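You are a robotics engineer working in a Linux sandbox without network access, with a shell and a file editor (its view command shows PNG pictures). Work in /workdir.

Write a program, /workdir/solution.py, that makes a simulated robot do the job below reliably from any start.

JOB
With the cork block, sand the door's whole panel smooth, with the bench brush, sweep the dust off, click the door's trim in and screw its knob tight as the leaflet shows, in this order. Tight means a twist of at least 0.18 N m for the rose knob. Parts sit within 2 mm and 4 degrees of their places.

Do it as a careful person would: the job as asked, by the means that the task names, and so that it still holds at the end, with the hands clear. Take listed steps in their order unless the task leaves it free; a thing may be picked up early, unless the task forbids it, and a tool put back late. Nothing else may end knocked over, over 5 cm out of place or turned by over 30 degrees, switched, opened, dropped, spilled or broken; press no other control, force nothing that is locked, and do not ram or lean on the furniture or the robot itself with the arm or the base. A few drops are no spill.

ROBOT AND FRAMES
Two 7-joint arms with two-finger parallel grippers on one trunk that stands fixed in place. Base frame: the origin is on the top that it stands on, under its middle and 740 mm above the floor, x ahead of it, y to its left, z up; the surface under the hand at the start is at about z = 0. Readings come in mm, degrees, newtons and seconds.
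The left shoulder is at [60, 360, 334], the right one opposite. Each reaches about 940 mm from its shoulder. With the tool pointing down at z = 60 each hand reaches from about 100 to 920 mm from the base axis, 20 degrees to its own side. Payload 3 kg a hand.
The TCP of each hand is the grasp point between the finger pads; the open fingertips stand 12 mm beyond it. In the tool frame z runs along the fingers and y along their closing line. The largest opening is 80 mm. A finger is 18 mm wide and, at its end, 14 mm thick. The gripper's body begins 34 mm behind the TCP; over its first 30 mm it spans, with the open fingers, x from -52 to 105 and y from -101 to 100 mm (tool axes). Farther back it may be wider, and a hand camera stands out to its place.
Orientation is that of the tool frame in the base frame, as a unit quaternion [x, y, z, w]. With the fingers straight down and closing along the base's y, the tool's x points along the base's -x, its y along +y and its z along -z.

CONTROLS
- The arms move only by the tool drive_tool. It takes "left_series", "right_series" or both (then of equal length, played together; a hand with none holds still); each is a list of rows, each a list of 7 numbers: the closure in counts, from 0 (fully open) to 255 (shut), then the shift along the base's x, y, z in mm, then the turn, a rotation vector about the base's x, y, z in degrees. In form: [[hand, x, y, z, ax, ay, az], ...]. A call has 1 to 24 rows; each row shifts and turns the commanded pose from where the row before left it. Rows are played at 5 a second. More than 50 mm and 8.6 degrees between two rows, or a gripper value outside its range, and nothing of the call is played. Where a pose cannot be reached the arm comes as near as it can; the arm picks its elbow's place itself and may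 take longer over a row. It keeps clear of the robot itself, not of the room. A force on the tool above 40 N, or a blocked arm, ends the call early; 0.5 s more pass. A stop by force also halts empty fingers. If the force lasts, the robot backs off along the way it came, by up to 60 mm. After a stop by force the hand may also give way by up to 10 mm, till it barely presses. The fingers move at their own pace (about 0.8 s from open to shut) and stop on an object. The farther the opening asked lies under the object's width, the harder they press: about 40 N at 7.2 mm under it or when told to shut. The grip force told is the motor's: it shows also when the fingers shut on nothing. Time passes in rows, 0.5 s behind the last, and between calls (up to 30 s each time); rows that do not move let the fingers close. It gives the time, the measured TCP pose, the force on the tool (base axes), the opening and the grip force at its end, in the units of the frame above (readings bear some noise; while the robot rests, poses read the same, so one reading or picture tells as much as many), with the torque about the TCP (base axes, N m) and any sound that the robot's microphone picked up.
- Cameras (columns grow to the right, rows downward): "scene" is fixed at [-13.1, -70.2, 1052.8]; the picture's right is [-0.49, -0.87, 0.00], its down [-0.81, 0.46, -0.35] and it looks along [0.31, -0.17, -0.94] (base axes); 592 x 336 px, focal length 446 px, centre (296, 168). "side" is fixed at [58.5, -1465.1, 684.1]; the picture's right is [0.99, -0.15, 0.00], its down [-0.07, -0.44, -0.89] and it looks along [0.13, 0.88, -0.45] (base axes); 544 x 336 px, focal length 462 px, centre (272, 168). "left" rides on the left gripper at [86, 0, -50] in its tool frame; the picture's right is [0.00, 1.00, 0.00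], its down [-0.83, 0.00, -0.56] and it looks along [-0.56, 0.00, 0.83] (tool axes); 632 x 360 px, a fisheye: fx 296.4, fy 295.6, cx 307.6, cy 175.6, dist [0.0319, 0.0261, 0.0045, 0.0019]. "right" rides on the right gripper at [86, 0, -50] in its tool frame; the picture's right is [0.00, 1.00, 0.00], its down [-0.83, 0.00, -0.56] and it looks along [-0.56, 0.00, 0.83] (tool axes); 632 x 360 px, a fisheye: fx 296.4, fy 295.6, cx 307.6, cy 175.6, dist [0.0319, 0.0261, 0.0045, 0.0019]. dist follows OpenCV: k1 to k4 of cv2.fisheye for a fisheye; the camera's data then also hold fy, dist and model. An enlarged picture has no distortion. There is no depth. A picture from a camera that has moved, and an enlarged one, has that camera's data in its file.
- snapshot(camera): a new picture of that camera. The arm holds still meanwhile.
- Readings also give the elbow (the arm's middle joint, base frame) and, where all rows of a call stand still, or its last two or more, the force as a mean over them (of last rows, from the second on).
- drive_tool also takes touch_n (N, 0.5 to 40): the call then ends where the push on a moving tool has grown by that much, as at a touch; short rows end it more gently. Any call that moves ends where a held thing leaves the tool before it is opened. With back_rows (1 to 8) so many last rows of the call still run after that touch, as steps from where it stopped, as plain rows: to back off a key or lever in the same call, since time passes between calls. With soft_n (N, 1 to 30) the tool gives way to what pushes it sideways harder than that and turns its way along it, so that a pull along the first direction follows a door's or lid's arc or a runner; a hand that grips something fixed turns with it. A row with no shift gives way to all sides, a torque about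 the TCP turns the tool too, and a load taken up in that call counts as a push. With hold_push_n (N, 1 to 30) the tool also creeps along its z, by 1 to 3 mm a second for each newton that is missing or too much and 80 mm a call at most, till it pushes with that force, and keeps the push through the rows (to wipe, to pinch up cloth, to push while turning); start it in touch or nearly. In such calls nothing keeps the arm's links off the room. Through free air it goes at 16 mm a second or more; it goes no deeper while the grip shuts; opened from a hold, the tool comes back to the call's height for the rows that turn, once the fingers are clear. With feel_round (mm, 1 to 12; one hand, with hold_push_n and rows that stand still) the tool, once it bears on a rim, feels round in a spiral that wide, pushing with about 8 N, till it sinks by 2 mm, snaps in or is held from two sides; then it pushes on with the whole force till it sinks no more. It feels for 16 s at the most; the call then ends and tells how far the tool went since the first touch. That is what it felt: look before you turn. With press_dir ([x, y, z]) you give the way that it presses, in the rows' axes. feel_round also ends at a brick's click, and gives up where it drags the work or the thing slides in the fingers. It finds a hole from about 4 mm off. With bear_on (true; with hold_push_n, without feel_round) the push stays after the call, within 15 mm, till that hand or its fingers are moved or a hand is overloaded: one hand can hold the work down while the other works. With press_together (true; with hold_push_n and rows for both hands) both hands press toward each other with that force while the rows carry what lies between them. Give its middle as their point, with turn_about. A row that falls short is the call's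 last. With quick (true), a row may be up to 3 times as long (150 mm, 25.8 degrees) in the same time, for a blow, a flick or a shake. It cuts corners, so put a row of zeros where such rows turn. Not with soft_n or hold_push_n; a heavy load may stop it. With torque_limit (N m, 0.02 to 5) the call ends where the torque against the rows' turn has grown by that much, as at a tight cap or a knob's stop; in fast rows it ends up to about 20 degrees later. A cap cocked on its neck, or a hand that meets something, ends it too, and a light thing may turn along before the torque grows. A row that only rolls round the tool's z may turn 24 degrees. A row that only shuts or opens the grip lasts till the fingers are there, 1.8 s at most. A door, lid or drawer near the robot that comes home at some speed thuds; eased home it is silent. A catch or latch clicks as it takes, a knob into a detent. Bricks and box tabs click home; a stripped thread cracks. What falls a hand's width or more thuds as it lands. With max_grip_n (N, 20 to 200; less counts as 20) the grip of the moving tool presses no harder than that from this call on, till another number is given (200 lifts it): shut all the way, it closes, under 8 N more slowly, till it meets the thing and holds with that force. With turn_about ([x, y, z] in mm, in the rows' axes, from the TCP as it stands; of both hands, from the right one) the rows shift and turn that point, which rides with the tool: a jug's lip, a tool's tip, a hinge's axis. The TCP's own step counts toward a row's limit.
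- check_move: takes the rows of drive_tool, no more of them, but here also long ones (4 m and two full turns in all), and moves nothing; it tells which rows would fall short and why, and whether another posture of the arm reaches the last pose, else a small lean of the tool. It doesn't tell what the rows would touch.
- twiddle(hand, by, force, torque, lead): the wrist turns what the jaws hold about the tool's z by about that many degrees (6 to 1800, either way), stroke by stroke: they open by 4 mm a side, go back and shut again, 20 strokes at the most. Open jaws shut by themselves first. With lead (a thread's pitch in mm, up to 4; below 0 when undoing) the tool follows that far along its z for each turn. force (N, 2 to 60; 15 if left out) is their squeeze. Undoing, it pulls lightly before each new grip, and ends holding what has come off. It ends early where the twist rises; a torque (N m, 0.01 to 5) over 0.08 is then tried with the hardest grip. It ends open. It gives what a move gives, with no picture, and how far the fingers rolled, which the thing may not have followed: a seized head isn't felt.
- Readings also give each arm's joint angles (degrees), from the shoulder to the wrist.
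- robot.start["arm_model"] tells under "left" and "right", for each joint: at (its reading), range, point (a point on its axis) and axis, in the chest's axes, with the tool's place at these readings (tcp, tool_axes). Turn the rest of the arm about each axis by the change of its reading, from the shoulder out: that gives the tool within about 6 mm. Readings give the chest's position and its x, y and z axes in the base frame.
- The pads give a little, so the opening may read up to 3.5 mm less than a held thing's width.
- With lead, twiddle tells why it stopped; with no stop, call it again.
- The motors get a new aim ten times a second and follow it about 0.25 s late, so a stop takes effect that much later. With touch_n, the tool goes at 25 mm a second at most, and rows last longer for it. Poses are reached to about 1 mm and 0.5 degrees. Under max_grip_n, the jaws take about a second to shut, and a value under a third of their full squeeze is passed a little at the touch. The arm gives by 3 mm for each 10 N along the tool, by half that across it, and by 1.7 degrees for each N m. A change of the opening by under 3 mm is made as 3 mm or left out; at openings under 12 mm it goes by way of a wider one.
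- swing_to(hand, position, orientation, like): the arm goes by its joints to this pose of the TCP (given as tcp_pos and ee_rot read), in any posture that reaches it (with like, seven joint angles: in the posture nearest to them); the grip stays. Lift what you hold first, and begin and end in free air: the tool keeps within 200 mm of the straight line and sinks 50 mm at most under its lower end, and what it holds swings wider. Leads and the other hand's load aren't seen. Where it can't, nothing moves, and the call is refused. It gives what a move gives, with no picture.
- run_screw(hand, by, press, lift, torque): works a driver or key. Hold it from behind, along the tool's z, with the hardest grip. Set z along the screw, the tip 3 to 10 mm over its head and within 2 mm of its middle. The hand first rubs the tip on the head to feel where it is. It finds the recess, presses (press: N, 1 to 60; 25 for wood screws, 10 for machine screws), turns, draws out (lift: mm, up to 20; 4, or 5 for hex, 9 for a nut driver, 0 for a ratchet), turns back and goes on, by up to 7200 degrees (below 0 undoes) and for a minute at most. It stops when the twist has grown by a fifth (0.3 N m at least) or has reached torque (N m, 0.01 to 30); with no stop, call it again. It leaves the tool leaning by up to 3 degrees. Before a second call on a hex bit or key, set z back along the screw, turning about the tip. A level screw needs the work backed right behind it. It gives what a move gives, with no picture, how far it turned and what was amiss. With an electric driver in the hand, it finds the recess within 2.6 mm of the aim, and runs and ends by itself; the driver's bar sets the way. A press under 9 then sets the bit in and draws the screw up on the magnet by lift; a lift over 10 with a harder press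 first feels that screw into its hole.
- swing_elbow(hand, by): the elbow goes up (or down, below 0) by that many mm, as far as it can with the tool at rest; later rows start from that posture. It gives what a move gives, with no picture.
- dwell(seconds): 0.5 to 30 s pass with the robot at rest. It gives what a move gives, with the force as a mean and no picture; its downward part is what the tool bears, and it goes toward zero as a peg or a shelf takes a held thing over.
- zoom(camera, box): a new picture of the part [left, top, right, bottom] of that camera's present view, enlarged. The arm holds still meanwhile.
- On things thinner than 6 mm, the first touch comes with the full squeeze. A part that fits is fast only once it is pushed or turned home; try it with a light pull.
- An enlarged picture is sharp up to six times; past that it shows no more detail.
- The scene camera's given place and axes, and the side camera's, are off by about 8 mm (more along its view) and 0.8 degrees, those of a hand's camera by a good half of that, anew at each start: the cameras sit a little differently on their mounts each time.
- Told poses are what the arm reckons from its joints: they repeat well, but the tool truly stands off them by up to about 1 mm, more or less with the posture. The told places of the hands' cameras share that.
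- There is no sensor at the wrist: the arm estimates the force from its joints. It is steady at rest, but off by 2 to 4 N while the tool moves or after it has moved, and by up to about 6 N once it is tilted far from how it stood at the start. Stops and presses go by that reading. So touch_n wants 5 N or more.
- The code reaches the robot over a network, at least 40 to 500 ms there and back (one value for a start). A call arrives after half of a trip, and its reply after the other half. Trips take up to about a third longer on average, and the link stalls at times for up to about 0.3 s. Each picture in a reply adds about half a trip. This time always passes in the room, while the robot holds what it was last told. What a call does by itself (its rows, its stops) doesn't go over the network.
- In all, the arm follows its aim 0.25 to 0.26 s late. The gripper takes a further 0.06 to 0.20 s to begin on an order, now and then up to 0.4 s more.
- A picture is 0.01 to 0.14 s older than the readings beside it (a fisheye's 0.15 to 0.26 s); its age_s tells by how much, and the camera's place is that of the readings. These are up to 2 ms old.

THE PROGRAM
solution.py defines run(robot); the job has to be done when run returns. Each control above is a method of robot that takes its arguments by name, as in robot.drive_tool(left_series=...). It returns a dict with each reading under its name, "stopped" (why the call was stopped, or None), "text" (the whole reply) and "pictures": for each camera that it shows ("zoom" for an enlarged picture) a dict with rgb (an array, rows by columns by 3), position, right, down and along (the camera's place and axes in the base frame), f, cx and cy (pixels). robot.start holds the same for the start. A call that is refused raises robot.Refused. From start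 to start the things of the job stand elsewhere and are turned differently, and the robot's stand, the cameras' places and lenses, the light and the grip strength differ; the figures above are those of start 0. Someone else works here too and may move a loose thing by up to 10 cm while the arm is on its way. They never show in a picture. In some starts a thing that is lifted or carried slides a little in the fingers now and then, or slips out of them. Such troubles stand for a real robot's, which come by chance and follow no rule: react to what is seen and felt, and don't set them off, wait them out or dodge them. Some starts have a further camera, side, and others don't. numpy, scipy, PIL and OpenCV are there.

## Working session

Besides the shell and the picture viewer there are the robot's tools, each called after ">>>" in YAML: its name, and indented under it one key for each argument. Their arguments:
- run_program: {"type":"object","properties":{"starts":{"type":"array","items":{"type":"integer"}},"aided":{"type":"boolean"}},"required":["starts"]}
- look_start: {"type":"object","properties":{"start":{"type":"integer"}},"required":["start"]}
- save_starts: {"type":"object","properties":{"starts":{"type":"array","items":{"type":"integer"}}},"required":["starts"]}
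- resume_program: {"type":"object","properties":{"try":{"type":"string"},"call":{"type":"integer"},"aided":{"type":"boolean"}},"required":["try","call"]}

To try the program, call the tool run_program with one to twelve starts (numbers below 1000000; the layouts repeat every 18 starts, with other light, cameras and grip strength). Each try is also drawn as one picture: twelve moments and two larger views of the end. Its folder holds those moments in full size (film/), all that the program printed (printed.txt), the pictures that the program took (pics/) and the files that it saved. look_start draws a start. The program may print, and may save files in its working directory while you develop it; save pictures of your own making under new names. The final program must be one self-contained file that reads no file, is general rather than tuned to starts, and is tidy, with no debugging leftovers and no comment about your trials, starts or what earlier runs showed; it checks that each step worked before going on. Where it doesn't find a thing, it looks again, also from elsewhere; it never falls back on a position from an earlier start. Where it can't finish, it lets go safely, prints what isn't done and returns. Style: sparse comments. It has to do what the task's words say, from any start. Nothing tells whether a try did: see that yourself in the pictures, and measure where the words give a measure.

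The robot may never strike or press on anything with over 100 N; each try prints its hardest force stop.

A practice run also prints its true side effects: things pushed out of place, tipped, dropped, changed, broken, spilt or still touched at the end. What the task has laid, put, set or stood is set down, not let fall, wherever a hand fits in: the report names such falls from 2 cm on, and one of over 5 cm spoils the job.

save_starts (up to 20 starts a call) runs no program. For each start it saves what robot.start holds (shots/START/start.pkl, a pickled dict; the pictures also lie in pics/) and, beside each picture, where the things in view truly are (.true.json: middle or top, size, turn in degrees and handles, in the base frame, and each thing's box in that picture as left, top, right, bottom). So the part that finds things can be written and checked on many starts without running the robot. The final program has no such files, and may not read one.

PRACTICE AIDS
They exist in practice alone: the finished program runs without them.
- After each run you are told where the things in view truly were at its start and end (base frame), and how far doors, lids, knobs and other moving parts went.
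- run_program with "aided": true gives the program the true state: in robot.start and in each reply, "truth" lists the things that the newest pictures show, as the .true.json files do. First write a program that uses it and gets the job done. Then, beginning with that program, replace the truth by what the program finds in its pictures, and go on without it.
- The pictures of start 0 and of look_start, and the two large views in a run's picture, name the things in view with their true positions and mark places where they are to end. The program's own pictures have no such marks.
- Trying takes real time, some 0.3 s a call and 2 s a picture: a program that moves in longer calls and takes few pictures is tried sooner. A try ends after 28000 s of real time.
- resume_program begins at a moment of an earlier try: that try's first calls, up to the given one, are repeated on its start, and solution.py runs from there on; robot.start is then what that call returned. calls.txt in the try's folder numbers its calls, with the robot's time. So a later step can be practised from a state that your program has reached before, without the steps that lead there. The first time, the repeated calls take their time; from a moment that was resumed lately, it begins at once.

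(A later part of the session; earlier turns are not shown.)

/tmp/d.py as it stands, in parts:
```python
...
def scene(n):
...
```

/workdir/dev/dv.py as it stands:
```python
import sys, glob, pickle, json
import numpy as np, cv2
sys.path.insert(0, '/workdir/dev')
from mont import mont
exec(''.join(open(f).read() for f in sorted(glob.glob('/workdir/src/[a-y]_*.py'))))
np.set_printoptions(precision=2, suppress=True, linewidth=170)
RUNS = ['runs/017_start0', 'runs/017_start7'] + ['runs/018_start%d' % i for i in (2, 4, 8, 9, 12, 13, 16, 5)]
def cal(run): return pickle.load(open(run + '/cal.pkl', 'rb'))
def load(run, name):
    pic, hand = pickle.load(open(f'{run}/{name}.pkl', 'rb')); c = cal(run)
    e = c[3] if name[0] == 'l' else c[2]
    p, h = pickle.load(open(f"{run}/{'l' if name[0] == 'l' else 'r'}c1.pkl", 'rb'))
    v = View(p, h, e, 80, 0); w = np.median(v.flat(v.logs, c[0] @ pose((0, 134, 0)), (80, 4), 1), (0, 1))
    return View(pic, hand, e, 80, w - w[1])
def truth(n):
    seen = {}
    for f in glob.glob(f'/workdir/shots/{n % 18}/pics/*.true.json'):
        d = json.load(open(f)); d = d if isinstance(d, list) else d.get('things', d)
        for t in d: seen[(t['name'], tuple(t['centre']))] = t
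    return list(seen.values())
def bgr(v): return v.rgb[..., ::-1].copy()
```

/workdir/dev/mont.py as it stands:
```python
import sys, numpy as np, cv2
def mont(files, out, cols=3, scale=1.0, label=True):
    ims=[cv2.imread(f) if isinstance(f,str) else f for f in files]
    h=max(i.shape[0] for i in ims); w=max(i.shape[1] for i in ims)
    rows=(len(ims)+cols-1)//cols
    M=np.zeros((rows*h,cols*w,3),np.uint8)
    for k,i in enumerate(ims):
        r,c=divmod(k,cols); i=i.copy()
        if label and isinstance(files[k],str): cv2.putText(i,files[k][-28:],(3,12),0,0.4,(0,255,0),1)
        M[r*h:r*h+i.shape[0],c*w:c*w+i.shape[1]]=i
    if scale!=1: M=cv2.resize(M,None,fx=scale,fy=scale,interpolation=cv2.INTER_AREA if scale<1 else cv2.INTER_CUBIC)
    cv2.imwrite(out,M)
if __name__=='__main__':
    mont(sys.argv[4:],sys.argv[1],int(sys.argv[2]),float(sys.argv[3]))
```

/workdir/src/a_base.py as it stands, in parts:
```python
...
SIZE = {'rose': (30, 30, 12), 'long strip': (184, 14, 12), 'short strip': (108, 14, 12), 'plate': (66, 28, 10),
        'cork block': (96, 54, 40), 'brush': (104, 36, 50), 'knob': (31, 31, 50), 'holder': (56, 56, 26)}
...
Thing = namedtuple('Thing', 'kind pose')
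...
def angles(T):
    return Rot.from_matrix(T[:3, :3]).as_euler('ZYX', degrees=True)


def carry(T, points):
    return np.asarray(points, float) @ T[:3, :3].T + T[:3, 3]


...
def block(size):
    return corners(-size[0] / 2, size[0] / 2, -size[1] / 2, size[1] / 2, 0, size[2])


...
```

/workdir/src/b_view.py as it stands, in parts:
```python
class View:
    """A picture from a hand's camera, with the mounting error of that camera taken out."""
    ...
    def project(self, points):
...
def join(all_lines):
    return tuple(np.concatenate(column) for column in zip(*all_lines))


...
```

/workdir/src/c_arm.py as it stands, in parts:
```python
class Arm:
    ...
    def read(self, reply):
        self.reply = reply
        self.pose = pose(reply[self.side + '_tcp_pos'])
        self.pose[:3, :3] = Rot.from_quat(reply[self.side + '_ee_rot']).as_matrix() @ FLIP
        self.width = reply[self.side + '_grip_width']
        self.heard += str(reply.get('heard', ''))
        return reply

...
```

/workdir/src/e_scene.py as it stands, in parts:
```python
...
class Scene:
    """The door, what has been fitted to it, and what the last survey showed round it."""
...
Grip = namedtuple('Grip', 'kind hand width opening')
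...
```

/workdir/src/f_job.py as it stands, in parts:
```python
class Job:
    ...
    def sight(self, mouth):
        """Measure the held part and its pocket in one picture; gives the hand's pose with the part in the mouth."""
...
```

```bash
cd /workdir; grep -v "joints allow" runs/020_start0/printed.txt | cut -c1-250; ls runs/020_start0 | head -70 | tr '\n' ' '
```

```text
   SHORT [ 236. -263.  252.] [0. 0. 0.] l t43 p[ 261.1 -264.9  246.5] a[-1.8  6.1 -0.1] F[0 1 1] w79.9 q[61 25 12 97  1 60 69]
door [ 335.05 -283.37   29.29] [-0.11  0.03  0.01] [ 1.91 -3.78 10.58 -0.25 -0.23  0.1 ] [-2.89  1.46  0.11 -0.03 -0.02  0.07]
plan cork block right cost 5 at [ 282. -572.   -1.] 12 grip [ 0.  0. 28.] [ 0. 20.] 72 to [ 335. -283.] -0
  took, close-up shift [ 1.4 -3.9  0. ] r t77 p[ 283.  -576.2   52.3] a[ 7.9 20.1  0. ] F[ 1 -2 -2] w52.6 q[-22   8 -18 161 -27  28 -22]
   STOP stopped in row 12 (right hand): the force on the tool changed by as much as was asked; the commanded pose now lies on the row's line, as far along as the tool got r t85 p[ 335.6 -283.1   57.4] a[-0.2 20.1 -0. ] F[ 1 -2  3] w52.6 q[  7   6   7
    press 12  r t86 p[ 335.7 -283.1   57.3] a[-0.1 20.1  0.1] F[-1 -3 10] w52.6 q[  7   6   7 163   8  32   7] 
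   STOP stopped in row 15 (right hand): the force on the tool passed its limit at 40 N (the readings are from after the stop); the commanded pose is now the measured one r t100 p[ 325.6 -355.4   57.1] a[-0.2 20.1  0.1] F[ 2 -3  3] w52.3 q[  1   4   0
Trouble: the cork block caught on something
   STOP stopped in row 13 (right hand): the force on the tool changed by as much as was asked; the commanded pose now lies on the row's line, as far along as the tool got r t109 p[ 284.3 -576.5   26.9] a[ 8.2 20.   0. ] F[ 4 -2  3] w52.3 q[-21  15 -1
  set down r t112 p[ 283.4 -576.2   86.7] a[ 7.7 20.   0.1] F[ 0 -2 -3] w72.5 q[-21   0 -19 162 -26  34 -24]
plan cork block right cost 2 at [ 285. -573.   -1.] 8 grip [ 0.  0. 28.] [ 0. 20.] 72 to [ 335. -283.] -0
  took, close-up shift [ 0.4 -4.   0. ] r t135 p[ 285.3 -576.4   52.3] a[ 6.9 19.8  0.2] F[ 0 -4  0] w52.6 q[-21   9 -19 160 -26  27 -23]
   STOP stopped in row 10 (right hand): the force on the tool changed by as much as was asked; the commanded pose now lies on the row's line, as far along as the tool got r t142 p[ 335.5 -283.9   57.7] a[-0.2 20.1 -0. ] F[-1 -2  2] w52.6 q[  8   6   
    press 12  r t143 p[ 335.6 -283.9   57.4] a[-0.2 19.9  0.1] F[-3 -2  9] w52.6 q[  8   6   6 163   8  31   6] 
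   STOP stopped in row 12 (right hand): the force on the tool changed by as much as was asked; the commanded pose now lies on the row's line, as far along as the tool got r t204 p[ 286.1 -576.8   26.7] a[ 7.3 20.   0. ] F[ 1 -3  0] w52.3 q[-22  15 -1
  set down r t207 p[ 285.8 -576.    86.6] a[ 7.3 20.   0. ] F[ 3 -4  0] w72.5 q[-21   1 -19 162 -26  34 -24]
plan brush right cost 2 at [ 221. -676.   -1.] -18 grip [ 0.  0. 41.] [ 0. 20.] 54 to [ 335. -283.] -0
  took, close-up shift [-2.  -1.4  0. ] r t235 p[ 218.7 -677.2   66.1] a[-18.   20.1   0.1] F[ 2 -4  0] w35.5 q[-24  12 -33 153 -12  33 -30]
   STOP stopped in row 11 (right hand): the force on the tool changed by as much as was asked; the commanded pose now lies on the row's line, as far along as the tool got r t244 p[ 335.3 -203.7   70.7] a[-0.3 20.1  0.1] F[ 2 -3  1] w35.5 q[ 23   6   
    press 7  r t245 p[ 335.4 -203.7   70.6] a[-0.2 20.   0.1] F[ 1 -4  5] w35.5 q[ 23   6   4 158  15  35  13] 
   STOP stopped in row 12 (right hand): the force on the tool changed by as much as was asked; the commanded pose now lies on the row's line, as far along as the tool got r t264 p[ 219.7 -677.5   40.4] a[-17.9  20.1   0.1] F[ 0 -3  2] w35.5 q[-29  17
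  set down r t266 p[ 219.3 -677.   100.7] a[-17.7  20.1   0.1] F[ 2 -2 -2] w54.7 q[-27   4 -32 154 -17  39 -26]
plan rose right cost 2 at [448.  73.  -1.] 32 grip [ 0.  0. 19.] [ 0. 35.] 48 to [ 261. -395.] -0
  took, close-up shift [ 0.4  0.4 -0. ] r t302 p[448.1  72.9  43.8] a[30.8 34.6 -0.3] F[ 3 -3  0] w29.0 q[32 51 17 86 -4 78 18]
    sight part [0.14 0.04 0.11] [-0.02  0.07 -0.01] mouth [ 0.47 -0.55 -0.04] [ 0.23  0.   -0.  ]
    settle miss [ 0.1   0.03 -0.06] [-0.02  0.07  0.01] z 52.0
    press 8  r t316 p[ 261.6 -395.6   49.8] a[ 0.1 35.   0. ] F[ 2 -3  7] w28.8 q[ -4   6  -4 166  -6  43  -2] 
   STOP stopped in row 3 (right hand): it sank and bears again, or is held from two sides; the commanded pose is now the measured one r t321 p[ 261.3 -396.3   49.6] a[ 0.3 35.2  0.4] F[ 1 -2  3] w28.8 q[ -4   6  -4 166  -6  43  -3]
    press 9 {'feel_round': 3} r t321 p[ 261.3 -396.3   49.6] a[ 0.3 35.2  0.4] F[ 1 -2  3] w28.8 q[ -4   6  -4 166  -6  43  -3] 
Trouble: the rose did not go into its pocket
   STOP stopped in row 8 (right hand): the force on the tool changed by as much as was asked; the commanded pose now lies on the row's line, as far along as the tool got r t330 p[447.9  73.4  23.4] a[31.1 34.9 -0.1] F[ 2 -2  1] w28.8 q[32 53 17 85 -5
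  set down r t333 p[447.8  73.   83.3] a[31.1 35.  -0. ] F[ 2 -3  0] w47.8 q[31 47 18 87 -4 82 18]
plan rose right cost 2 at [448.  73.  -1.] 31 grip [ 0.  0. 19.] [ 0. 35.] 48 to [ 261. -395.] -0
  took, close-up shift [ 0.3  0.2 -0. ] r t356 p[448.5  73.5  43.3] a[30.9 35.   0.1] F[ 2 -3 -2] w29.0 q[32 51 16 86 -4 79 18]
    sight part [-0.1   0.04  0.27] [ 0.14 -0.13 -0.17] mouth [ 0.4  -0.46 -0.05] [ 0.22  0.   -0.  ]
    settle miss [ 0.13  0.19 -0.39] [-0.02  0.37  0.04] z 50.7
    press 8  r t370 p[ 261.8 -395.6   45.4] a[ 0.1 35.5  0.3] F[ 2 -6  1] w29.0 q[ -3   8  -4 165  -5  42  -2] 
    press 10  r t378 p[ 261.9 -396.2   61.3] a[ 0.2 34.9  0.5] F[ 1 -3 10] w0.0 q[ -3   3  -4 166  -5  45  -3] 
    press 20  r t379 p[ 262.4 -396.    60.2] a[ 0.2 34.8  0.5] F[ 1 -2 18] w0.0 q[ -3   4  -4 166  -5  45  -3] snap
   SHORT [ 262. -396.   90.] [ 0. 35.  1.] r t381 p[ 261.1 -396.    85.3] a[ 0.2 34.8  0.5] F[ 0 -3 -1] w0.0 q[ -3  -3  -4 167  -5  50  -3]
plan rose right cost 1 at [345. 104.  -1.] 29 grip [ 0.  0. 18.] [ 0. 20.] 48 to [ 409. -396.] -0
  took, close-up shift [ 0.9 -0.5 -0. ] r t407 p[345.2 103.   42.9] a[28.6 19.8 -0.4] F[ 4 -1  0] w29.0 q[ 31  38  26 113 -10  51  33]
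    sight part [-0.18  0.06  0.67] [-0.4   0.06  0.27] mouth [ 0.67 -0.23 -0.02] [-0.02 -0.   -0.  ]
    settle miss [-0.1   0.22 -0.14] [ 0.    0.18 -0.04] z 50.5
    press 8  r t423 p[ 409.9 -395.4   44.7] a[ 0.3 20.2 -0.3] F[ 1 -4  3] w29.0 q[ -9  15   4 150  -6  35  -1] snap
    press 10  r t431 p[ 405.9 -395.7   60.7] a[ 0.3 19.7 -0.5] F[ 0 -3 12] w0.0 q[ -9  11   4 152  -5  37  -1] 
   STOP stopped in row 3 (right hand): the force on the tool passed its limit at 40 N (the readings are from after the stop); the commanded pose is now the measured one r t432 p[ 406.7 -395.7   59.8] a[ 0.3 19.7 -0.5] F[ 2 -3  3] w0.0 q[ -9  12   4 1
    press 20  r t432 p[ 406.7 -395.7   59.8] a[ 0.3 19.7 -0.5] F[ 2 -3  3] w0.0 q[ -9  12   4 152  -5  37  -1] snap
plan rose right cost 2 at [562.  47.  -1.] -28 grip [ 0.  0. 18.] [90. 20.] 48 to [ 261. -171.] -0
  took, close-up shift [-1.1  1.2 -0. ] r t458 p[561.5  48.5  43. ] a[62.8 19.7  0.3] F[ 2 -1 -1] w29.0 q[ 20  54  27  83 -31  70  -5]
    sight part [-0.15  0.11  0.61] [ 0.06  0.2  -0.27] mouth [-0.56 -0.19 -0.08] [-0.08  0.01 -0.  ]
    settle miss [ 0.11 -0.09  0.12] [ 0.17 -0.   -0.18] z 50.5
    press 8  r t475 p[ 260.9 -171.    44.8] a[89.9 19.9 -0.2] F[ 1 -6  8] w29.0 q[  2  10  40 164 -46  30  -4] snap
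    press 10  r t483 p[ 260.5 -175.9   60.8] a[89.4 19.8 -0.4] F[-1 -3  8] w0.0 q[  0   4  44 166 -36  30 -12] 
   STOP stopped in row 3 (right hand): the force on the tool passed its limit at 40 N (the readings are from after the stop); the commanded pose is now the measured one r t484 p[ 261.6 -175.    60.7] a[89.4 19.6 -0.4] F[ 1 -5  2] w0.0 q[  0   4  44 1
    press 20  r t484 p[ 261.6 -175.    60.7] a[89.4 19.6 -0.4] F[ 1 -5  2] w0.0 q[  0   4  44 166 -36  30 -12] snap
plan rose right cost 4 at [357.  32.  -1.] 4 grip [ 0.  0. 18.] [90. 20.] 40 to [ 409. -172.] -0
  took, close-up shift [ 0.5  0.  -0. ] r t510 p[357.8  32.3  42.9] a[94.2 20.1 -0.4] F[ 2 -3 -1] w29.0 q[ 17  36  38 123 -45  54  -6]
    sight part [-0.04  0.18  0.57] [-0.08  0.13 -0.31] mouth [-0.5   0.42 -0.14] [ 0.39 -0.01 -0.  ]
    settle miss [-0.06 -0.01  0.52] [ 0.21  0.03 -0.13] z 49.9
    press 8  r t518 p[ 408.7 -171.3   45.8] a[90.4 19.7 -0.3] F[ 1 -2  2] w29.0 q[ -2  21  31 145 -50  38 -17] snap
   STOP stopped in row 3 (right hand): it sank and bears again, or is held from two sides; the commanded pose is now the measured one r t524 p[ 408.4 -171.4   45.1] a[89.5 19.4 -1.1] F[ 2 -4  1] w29.0 q[ -2  20  31 145 -50  37 -16]
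    press 9 {'feel_round': 3} r t524 p[ 408.4 -171.4   45.1] a[89.5 19.4 -1.1] F[ 2 -4  1] w29.0 q[ -2  20  31 145 -50  37 -16] snap
Trouble: the rose did not go into its pocket
   STOP stopped in row 12 (right hand): the force on the tool changed by as much as was asked; the commanded pose now lies on the row's line, as far along as the tool got r t532 p[358.3  31.7  17.7] a[94.6 19.9 -0.2] F[ 1 -2  2] w29.0 q[ 20  39  35 1
  set down r t534 p[358.3  31.2  77.5] a[94.6 19.9 -0.2] F[ 2 -3 -4] w40.1 q[ 16  31  40 125 -40  55 -10]
plan rose right cost 4 at [357.  30.  -1.] 2 grip [ 0.  0. 18.] [90. 20.] 40 to [ 409. -172.] -0
  took, close-up shift [ 1.   1.7 -0. ] r t561 p[358.4  31.3  42.7] a[94.8 20.1 -0.3] F[ 2 -1  0] w29.0 q[ 18  36  38 123 -45  53  -7]
    sight part [-0.08  0.11  0.47] [-0.31  0.26 -0.29] mouth [-0.44  0.22  0.04] [-0.02  0.   -0.  ]
    settle miss [-0.03 -0.06  0.54] [0.11 0.25 0.03] z 50.1
    press 8  r t569 p[ 409.2 -171.5   44.6] a[90.4 19.9 -0.1] F[ 2 -3  5] w29.0 q[ -3  21  32 145 -50  39 -17] snap
    press 10  r t577 p[ 409.4 -175.3   60.7] a[90.5 19.5 -0.2] F[ 2 -3 11] w0.0 q[ -5  18  34 146 -47  38 -20] 
    press 20  r t578 p[ 409.3 -175.7   59.6] a[90.4 19.6 -0.2] F[ 0 -4 19] w0.0 q[ -5  18  34 146 -47  38 -20] snap
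   SHORT [ 409. -176.   90.] [90. 20. -0.] r t580 p[ 408.7 -175.7   83.3] a[90.4 19.6 -0.2] F[ 2 -2  1] w0.0 q[ -6  13  36 148 -41  40 -25]
plan long strip left cost 8 at [334. -17.  -1.] 3 grip [-30.   0.  18.] [ 0. 20.] 24 to [ 261. -283.] -90
  took, close-up shift [ 0.7 -1.   0. ] l t615 p[304.3 -20.4  42.3] a[ 4.  20.1  0. ] F[0 1 1] w13.0 q[ 34  24  18 137  17  32  40]
    sight part [-0.03 -0.11  0.11] [0.2  0.49 0.05] mouth [ 0.43  0.58 -0.05] [ 0.2  -0.01 -0.  ]
    settle miss [-0.32  0.3  -0.12] [-0.25  0.12  0.26] z 50.3
    press 8  l t636 p[ 261.9 -252.7   44.8] a[-90.2  19.5   0.1] F[-2  4  9] w13.0 q[ 38  64  49  82 -49  78   7] 
   SHORT [ 262. -279.   65.] [-90.  20.  -0.] l t642 p[ 262.1 -265.7   67.3] a[-90.2  19.5  -0. ] F[0 1 0] w0.0 q[ 30  82  75  76 -74  97  13]
   SHORT [ 262. -279.   58.] [-90.  20.  -0.] l t644 p[ 261.2 -270.8   63.2] a[-90.3  19.5   0.1] F[-2  1  1] w0.0 q[ 30  89  82  74 -82 102  14]
    press 10  l t645 p[ 261.6 -272.3   56.9] a[-90.2  19.2   0.1] F[-1  1  9] w0.0 q[ 30  89  81  74 -82 101  14] 
    press 20  l t647 p[ 261.6 -272.3   56.6] a[-90.2  19.2   0.1] F[-1  6 21] w0.0 q[ 30  89  81  74 -82 101  14] 
    press 28  l t649 p[ 261.5 -272.4   55.6] a[-90.3  19.3   0. ] F[-4 12 27] w0.0 q[ 30  89  81  74 -82 101  13] snap
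   SHORT [ 262. -272.   86.] [-90.  19.   0.] l t650 p[ 261.6 -271.5   61.8] a[-90.3  19.5   0.1] F[-1  0  0] w0.0 q[ 30  88  81  74 -81 101  14]
   SHORT [442.  37. 390.] [ 0. 34.  0.] l t652 p[ 303.  -200.4   62. ] a[-70.5  20.7  -3.3] F[-1  2 -1] w0.0 q[ 15  82  76  88 -68  92  30]
plan long strip left cost 10 at [421. -58.  -1.] -3 grip [-15.   0.  16.] [0. 0.] 32 to [ 409. -284.] -90
  took, close-up shift [ 1.3 -1.7  0. ] l t695 p[406.7 -58.8  40.5] a[-2.7  0.2  0.2] F[0 2 1] w13.0 q[ -5  49  52 122 -62  43  87]
    sight part [ 0.28 -0.11  0.12] [-0.03  0.1   0.44] mouth [-0.17  0.7   0.  ] [ 0.22 -0.01 -0.  ]
    settle miss [-0.45 -0.17 -0.11] [-0.14 -0.31  0.07] z 48.4
    press 8  l t715 p[ 409.7 -268.4   42.4] a[-89.8   0.1  -0.1] F[-2  5  7] w13.0 q[ 22  72  57  78 -64  64  -1] snap
    press 10  l t723 p[ 411.1 -283.8   54.9] a[-90.    0.2  -0.5] F[-1  3 10] w0.0 q[ 25  73  57  74 -61  66  -3] 
    press 20  l t724 p[ 411.3 -283.8   54.7] a[-90.    0.2  -0.5] F[-3  8 20] w0.0 q[ 25  73  57  74 -61  66  -3] 
    press 28  l t726 p[ 411.3 -283.6   53.6] a[-90.    0.2  -0.5] F[-7 13 28] w0.0 q[ 25  73  57  74 -61  66  -3] snap
   SHORT [ 411. -284.   84.] [-90.   0.  -0.] l t728 p[ 410.9 -283.3   69.8] a[-90.    0.3  -0.6] F[0 0 1] w0.0 q[ 24  71  57  74 -60  66  -3]
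plan short strip right cost 5 at [260.  27.  -1.] 4 grip [ 0.  0. 18.] [ 0. 20.] 32 to [ 335. -395.] -0
  took, close-up shift [ 0.6 -1.9  0. ] r t762 p[260.9  24.6  42.4] a[ 3.5 20.4  0. ] F[ 2 -3 -1] w13.0 q[ 13  29  41 140  -6  31  55]
    sight part [-0.44 -0.02  0.04] [ 0.04  0.79 -0.27] mouth [ 0.48 -0.26  0.08] [-0.02 -0.16  0.01]
    settle miss [0.01 0.01 0.17] [0.03 0.37 0.15] z 50.9
    press 8  r t774 p[ 336.  -396.1   45.5] a[-0.  19.5  0.5] F[ 3 -2  1] w13.0 q[-42   9  31 163 -16  29   5] snap
    press 10  r t782 p[ 331.3 -395.8   57. ] a[-0.1 19.3  0.3] F[ 1 -2  8] w0.0 q[-42   5  33 165 -11  30   2] 
    press 20  r t784 p[ 331.  -395.7   55.6] a[-0.1 19.3  0.3] F[ 0  0 19] w0.0 q[-42   6  33 165 -11  30   2] snap
   SHORT [ 331. -396.   86.] [-0. 19.  0.] r t785 p[ 330.8 -396.    81.5] a[-0.  19.2  0.5] F[ 2 -4  0] w0.0 q[-41  -2  35 166  -1  35  -6]
plan short strip right cost 2 at [231.  82.  -1.] 26 grip [ 0.  0. 18.] [ 0. 20.] 32 to [ 335. -171.] -0
  took, close-up shift [ 2.3 -0.7  0. ] r t821 p[233.3  81.2  42.7] a[26.2 19.9  0.3] F[ 2 -2  0] w13.0 q[ 17  37  45 129 -22  42  52]
    sight part [0.68 0.16 5.78] [ 0.17 -7.12  0.03] mouth [0.01 0.02 0.  ] [-0.  0.  0.]
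   STOP stopped in row 5 (right hand): the force on the tool passed its limit at 40 N (the readings are from after the stop); the commanded pose is now the measured one r t830 p[ 335.7 -171.6   45.1] a[-0.3 27.7  0. ] F[ 2 -3  1] w13.0 q[-24  23  48 
Trouble: stopped in row 5 (right hand): the force on the tool passed its limit at 40 N (the readings are from after the stop); the commanded pose is now the measured one
   STOP stopped in row 3 (right hand): the force on the tool changed by as much as was asked; the commanded pose now lies on the row's line, as far along as the tool got r t837 p[235.3  82.   19.5] a[26.4 27.2 -0. ] F[ 3 -3  4] w13.0 q[ 17  45  44 12
  set down r t840 p[235.   81.9  79.1] a[26.4 27.2 -0. ] F[ 3 -1  2] w31.9 q[ 12  37  50 126 -15  54  47]
plan short strip right cost 2 at [231.  82.  -1.] 27 grip [ 0.  0. 18.] [ 0. 20.] 32 to [ 335. -171.] -0
  took, close-up shift [ 1.9 -0.9  0. ] r t864 p[233.9  81.3  42.4] a[26.4 20.   0.1] F[ 2  0 -2] w13.0 q[-64 -41 130 126  54  58   0]
    sight part [-0.25  0.02  0.2 ] [ 0.02  1.16 -0.14] mouth [ 0.08  0.08 -0.04] [-0.02 -0.   -0.  ]
    settle miss [-0.23  0.16  0.  ] [-0.   -0.34 -0.06] z 50.4
    press 8  r t875 p[ 335.1 -171.1   45.9] a[-0.1 18.5  0.1] F[ 2 -3  3] w13.0 q[-77 -30 118 152  58  48 -12] snap
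   STOP stopped in row 3 (right hand): it sank and bears again, or is held from two sides; the commanded pose is now the measured one r t880 p[ 335.8 -171.6   44.8] a[ 0.1 19.1  0.4] F[ 1 -2  3] w13.0 q[-78 -31 118 151  58  48 -13]
    press 9 {'feel_round': 3} r t880 p[ 335.8 -171.6   44.8] a[ 0.1 19.1  0.4] F[ 1 -2  3] w13.0 q[-78 -31 118 151  58  48 -13] snap
    press 10  r t888 p[ 331.2 -171.5   56.9] a[ 0.  18.6  0.2] F[ 2 -3  9] w0.0 q[-74 -28 114 153  56  48 -11] 
    press 20  r t890 p[ 330.8 -171.    55.7] a[ 0.  18.8  0.2] F[-3 -6 22] w0.0 q[-74 -29 114 153  56  48 -11] snap
   SHORT [ 331. -171.   86.] [ 0. 19.  0.] r t891 p[ 330.4 -171.7   80.5] a[ 0.  18.8  0.2] F[ 2 -2  0] w0.0 q[-66 -25 105 154  50  49  -7]
plan plate right cost 2 at [ 346. -671.   -1.] 8 grip [ 0.  0. 18.] [ 0. 20.] 46 to [ 335. -446.] -0
  took, close-up shift [ 0.1 -1.3 -0. ] r t916 p[ 346.  -671.9   41.7] a[ 8.  20.1 -0.1] F[ 1 -2 -2] w26.9 q[-57  21  12 140 -36  37 -22]
    sight part [ 0.93  0.04 -3.44] [-0.06 -1.53 -0.12] mouth [ 0.7  -0.49 -0.01] [-0.01 -0.    0.  ]
    settle miss [-0.07  0.05 -0.3 ] [0.31 0.   0.26] z 54.0
    press 8  r t935 p[ 335.4 -447.    49.2] a[ 0.3 21.6  0.4] F[ 2 -1  3] w26.6 q[-46  10  27 160 -20  34   0] snap
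    press 10  r t942 p[ 331.  -447.4   50.8] a[-0.4 21.5 -0.2] F[ 0 -4  8] w0.0 q[-46   9  27 161 -20  33   0] 
    press 20  r t944 p[ 331.1 -447.4   50.7] a[-0.4 21.5 -0.2] F[-4 -2 24] w0.0 q[-46   9  27 161 -20  33   0] 
    press 28  r t946 p[ 331.1 -447.4   50.7] a[-0.4 21.5 -0.2] F[-5 -2 28] w0.0 q[-46   9  27 161 -20  33   0] 
   SHORT [ 331. -447.   81.] [-0. 21. -0.] r t948 p[ 331.2 -447.1   73.9] a[-0.5 21.6 -0.3] F[ 4 -3 -3] w0.0 q[-46   2  29 162 -12  37  -5]
The job is done.
001_calibrate.pkl 002_calibrate.pkl 003_calibrate.pkl 004_calibrate.pkl 005_calibrate.pkl 006_calibrate.pkl 007_calibrate.pkl 008_calibrate.pkl 009_calibrate.pkl 010_calibrate.pkl 011_survey.pkl 012_take.pkl 013_survey.pkl 014_take.pkl 015_panel_marks.pkl 016_survey.pkl 017_take.pkl 018_panel_marks.pkl 019_survey.pkl 020_survey.pkl 021_take.pkl 022_sight.pkl 023_survey.pkl 024_take.pkl 025_sight.pkl 026_survey.pkl 027_take.pkl 028_sight.pkl 029_survey.pkl 030_take.pkl 031_sight.pkl 032_survey.pkl 033_take.pkl 034_sight.pkl 035_survey.pkl 036_take.pkl 037_sight.pkl 038_survey.pkl 039_take.pkl 040_sight.pkl 041_survey.pkl 042_survey.pkl 043_survey.pkl 044_take.pkl 045_sight.pkl 046_survey.pkl 047_take.pkl 048_sight.pkl 049_survey.pkl 050_survey.pkl 051_survey.pkl 052_take.pkl 053_sight.pkl 054_survey.pkl 055_take.pkl 056_sight.pkl 057_survey.pkl 058_take.pkl 059_sight.pkl calls.txt film film.png pics printed.txt solution.py 
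```

View /workdir/runs/020_start0/film.png

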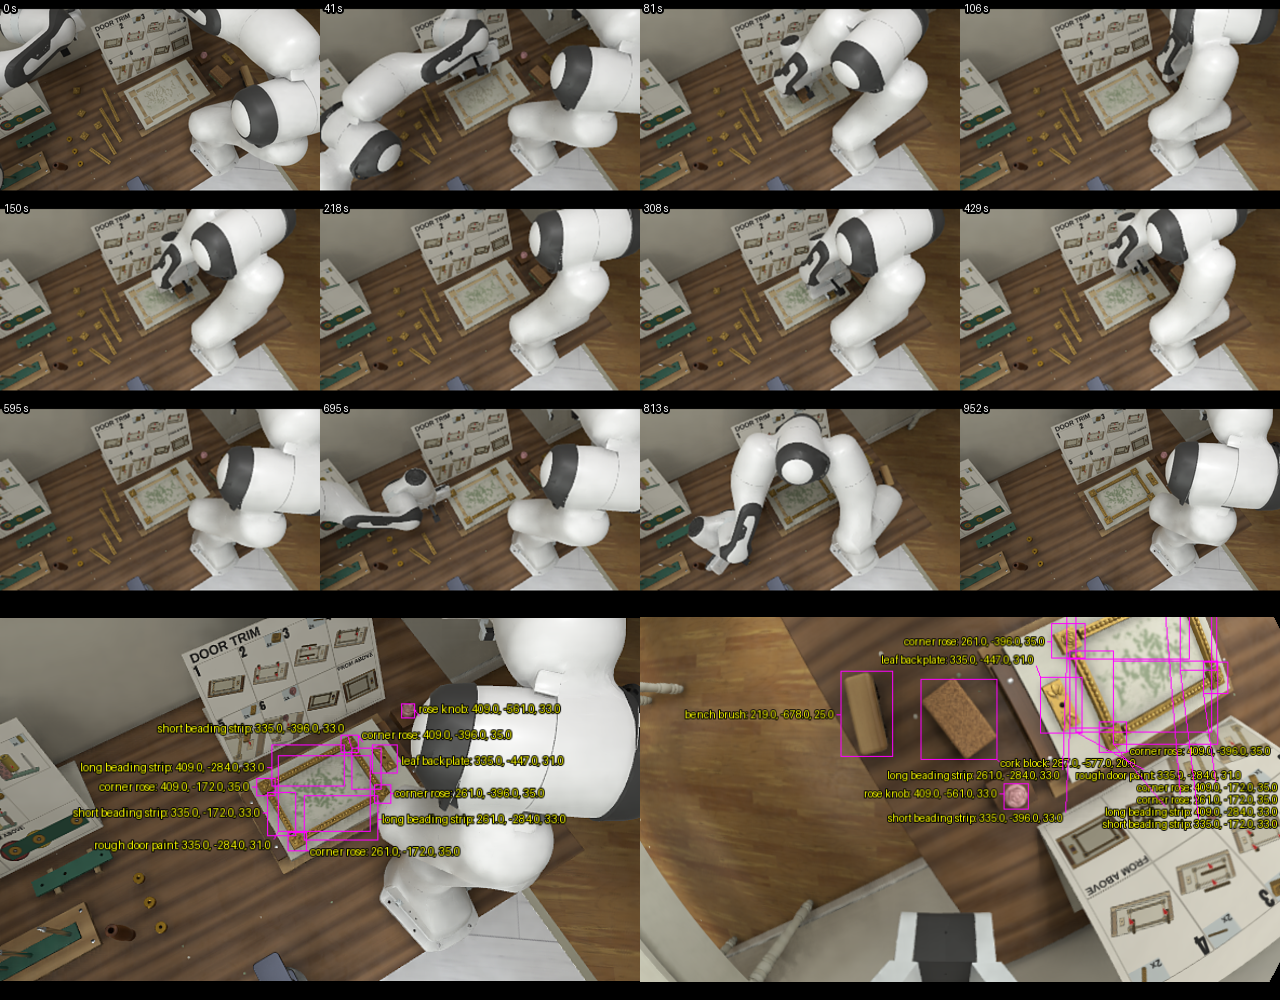

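```bash
cd /workdir; cat >> dev/dv.py <<'E'
def kept(f):
    pic, hand, (error, width, white), extra = pickle.load(open(glob.glob(f)[0], 'rb'))
    return View(pic, hand, error, width, white), extra
E
cat > /tmp/c.py <<'E'
exec(open('dev/dv.py').read())
ims=[]
for n in ('001','015','018','049','050','051'):
    v,e=kept(f'runs/020_start0/{n}_*'); im=bgr(v); print(n,v.eye); ims.append(im)
mont(ims,'dev/m1.png',3,0.75)
E
python3 /tmp/c.py
```

```text
001 [ 314.95 -303.15  329.13]
015 [ 313.08 -282.16  277.14]
018 [ 313.97 -281.97  277.29]
049 [ 394.56 -281.17  467.87]
050 [ 394.43 -590.71  468.93]
051 [394.43  38.95 468.41]
```

View /workdir/dev/m1.png

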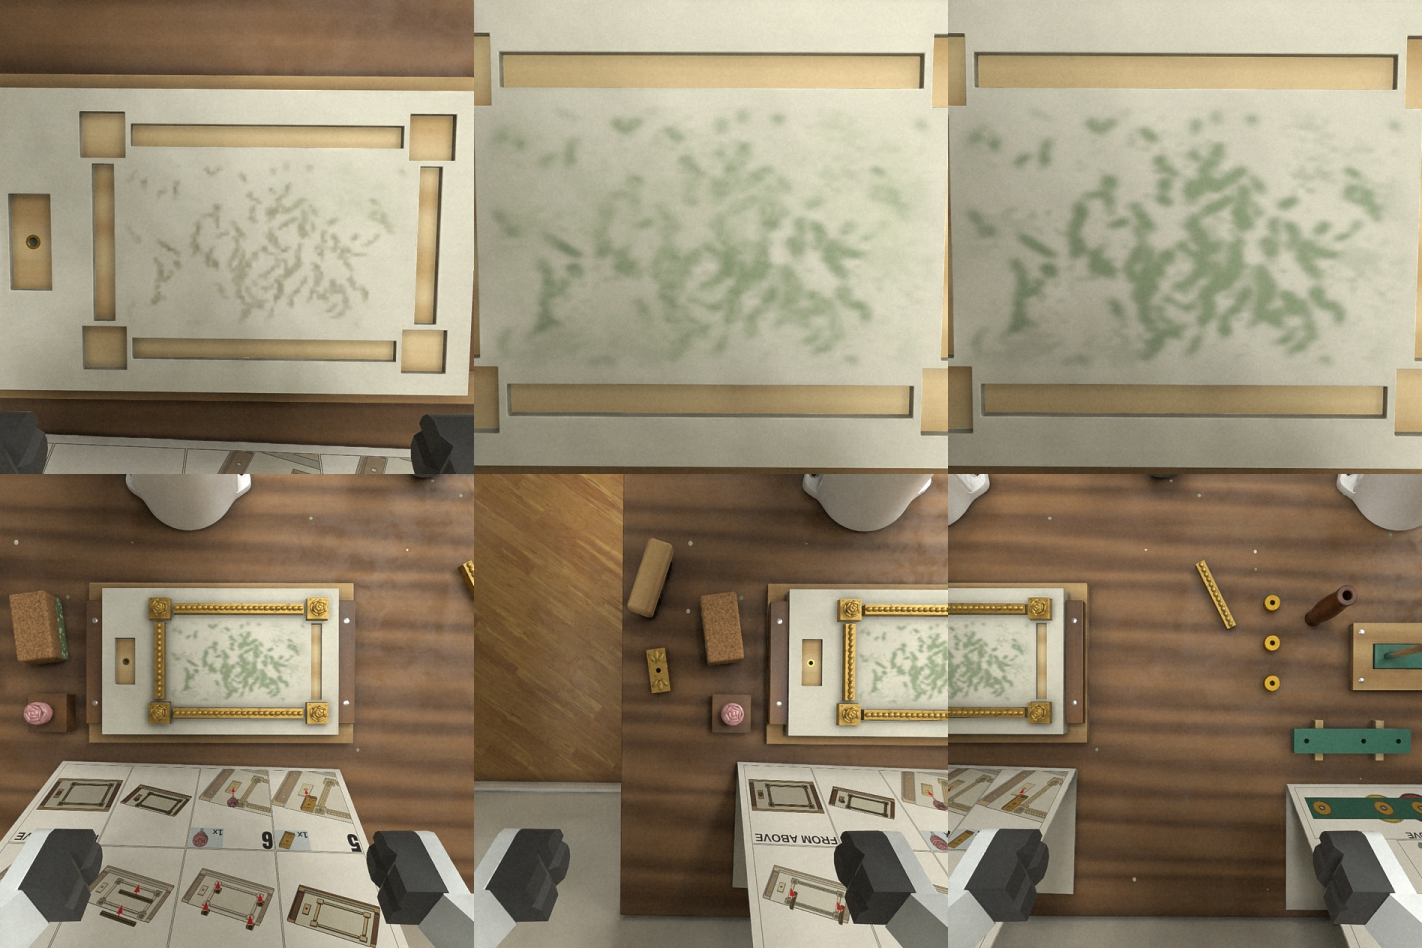

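```bash
cd /workdir; cat > /tmp/s.py <<'E'
exec(open('dev/dv.py').read())
class A: pass
def resight(f, draw=True):
    v,(side,load,door,fitted,mouth)=kept(f)
    j=Job.__new__(Job); j.scene=Scene(door); j.scene.fitted=[Thing(*t) for t in fitted]
    a=j.arm=A(); a.load=Grip(*load); a.pose=v.hand; a.zoom=lambda p:v
    seens=[]; global fit_pose
    fp=fit_pose
    def spy(*x):
        r=fp(*x); seens.append(r[1]); return r
    fit_pose=spy
    h=a.load.hand
    try: m=j.sight(mouth)
    except Failed as e: print(e); m=mouth
    fit_pose=fp
    d=h@inv(a.load.hand); e=inv(mouth)@m
    print(f[5:22],load[0][:5],'%.0f'%angles(h)[1],'part',d[:3,3],angles(d),'mouth',e[:3,3],angles(e)[:1],' '.join('%d/%d'%(s[2].sum(),s[3].sum()) for s in seens))
    im=bgr(v); im[v.hidden]=im[v.hidden]*0.8
    for s in seens:
        for p,g,fr in zip(s[0],s[2],s[3]):
            if fr: cv2.circle(im,tuple(p.round().astype(int)),1,(0,255,0) if g else (0,0,255),-1)
    return im
if __name__=='__main__':
    fs=sum([sorted(glob.glob(a)) for a in sys.argv[1:]],[])
    ims=[resight(f) for f in fs]
    mont(ims[-12:],'dev/m1.png',3,0.75)
E
python3 /tmp/s.py 'runs/020_start0/0'{22,28,40,45,48,53,59,56,31}'_sight.pkl'
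```

```text
020_start0/022_si rose 35 part [0.14 0.03 0.1 ] [-0.05  0.04 -0.04] mouth [ 0.47 -0.55 -0.04] [0.23] 36/37 26/27
020_start0/028_si rose 20 part [-0.17  0.06  0.67] [-0.41  0.06  0.27] mouth [ 0.67 -0.23 -0.02] [-0.02] 48/56 78/79
020_start0/040_si long  20 part [-0.03 -0.12  0.14] [0.19 0.46 0.03] mouth [ 0.43  0.58 -0.05] [0.2] 56/56 110/118
020_start0/045_si long  0 part [ 0.28 -0.12  0.12] [-0.03  0.1   0.43] mouth [-0.17  0.7   0.  ] [0.22] 51/90 63/63
020_start0/048_si short 20 part [-0.44 -0.02  0.07] [ 0.04  0.74 -0.27] mouth [ 0.48 -0.26  0.08] [-0.02] 62/62 114/116
020_start0/053_si short 20 part [0.68 0.13 5.78] [ 0.13 -7.12 -0.01] mouth [0.01 0.02 0.  ] [-0.] 51/53 53/58
020_start0/059_si plate 20 part [ 0.93  0.04 -3.44] [-0.06 -1.53 -0.12] mouth [ 0.7  -0.49 -0.01] [-0.01] 51/69 18/18
020_start0/056_si short 20 part [-0.25  0.02  0.19] [ 0.02  1.17 -0.17] mouth [ 0.08  0.08 -0.04] [-0.02] 53/59 51/56
020_start0/031_si rose 20 part [-0.14  0.12  0.6 ] [ 0.03  0.17 -0.25] mouth [-0.56 -0.19 -0.08] [-0.08] 38/56 60/75
```

View /workdir/dev/m1.png

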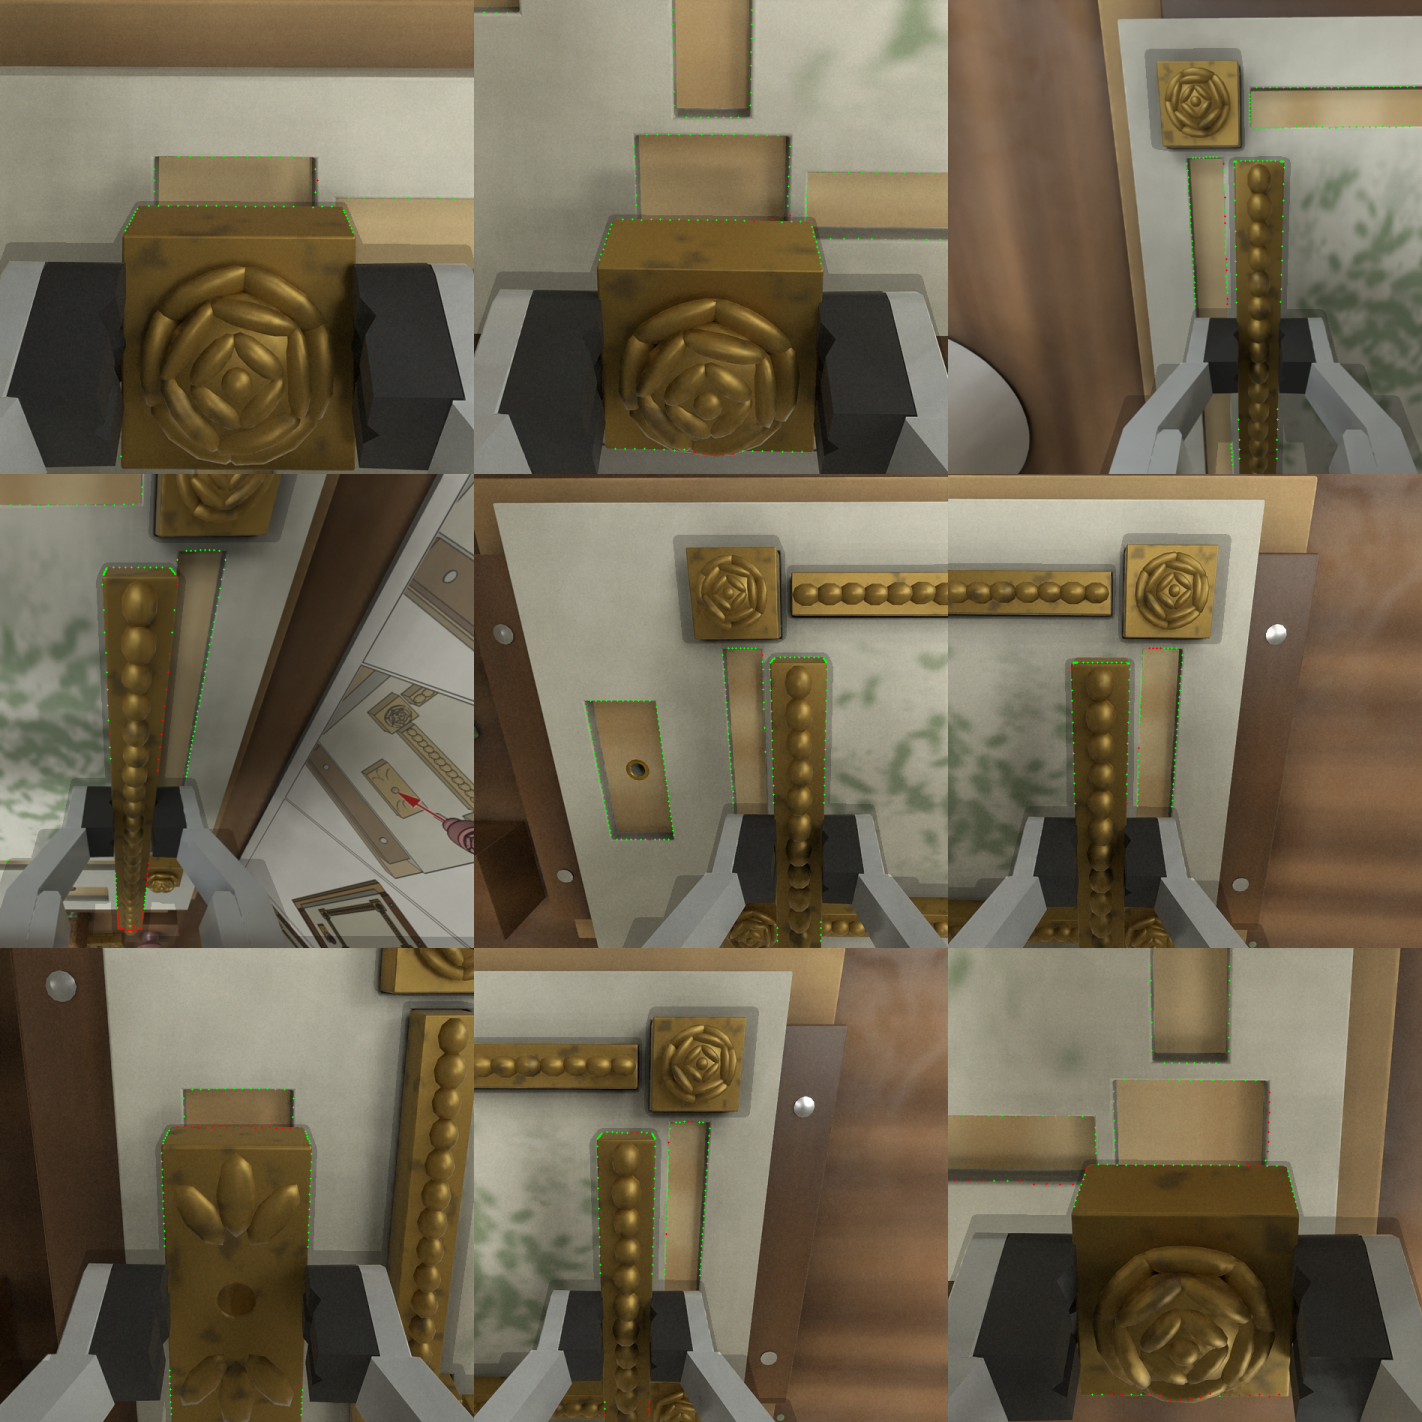

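```bash
cd /workdir; cat > /tmp/c.py <<'E'
exec(open('dev/dv.py').read())
ims=[]
for n in ('048','053','056','059'):
    v,(side,load,door,fitted,mouth)=kept(f'runs/020_start0/{n}_*'); s=2
    im=cv2.resize(bgr(v),None,fx=s,fy=s,interpolation=cv2.INTER_CUBIC); im=(255*(im/255)**0.6).astype(np.uint8)
    c=carry(v.hand@inv(load[1]),block(SIZE[load[0]]))
    for i in range(8):
        for j in range(i):
            if bin(i^j).count('1')==1:
                for p in v.project(np.linspace(c[i],c[j],30))*s+(s-1)/2: cv2.circle(im,tuple(p.round().astype(int)),1,(0,255,0),-1)
    u=int(v.project(v.hand[:3,3])[0]*s)
    ims.append(im[400:,u-(130 if n<'059' else 250):u+(130 if n<'059' else 250)])
cv2.imwrite('dev/m1.png',np.hstack(ims))
E
python3 /tmp/c.py
```

```text
(no output)
```

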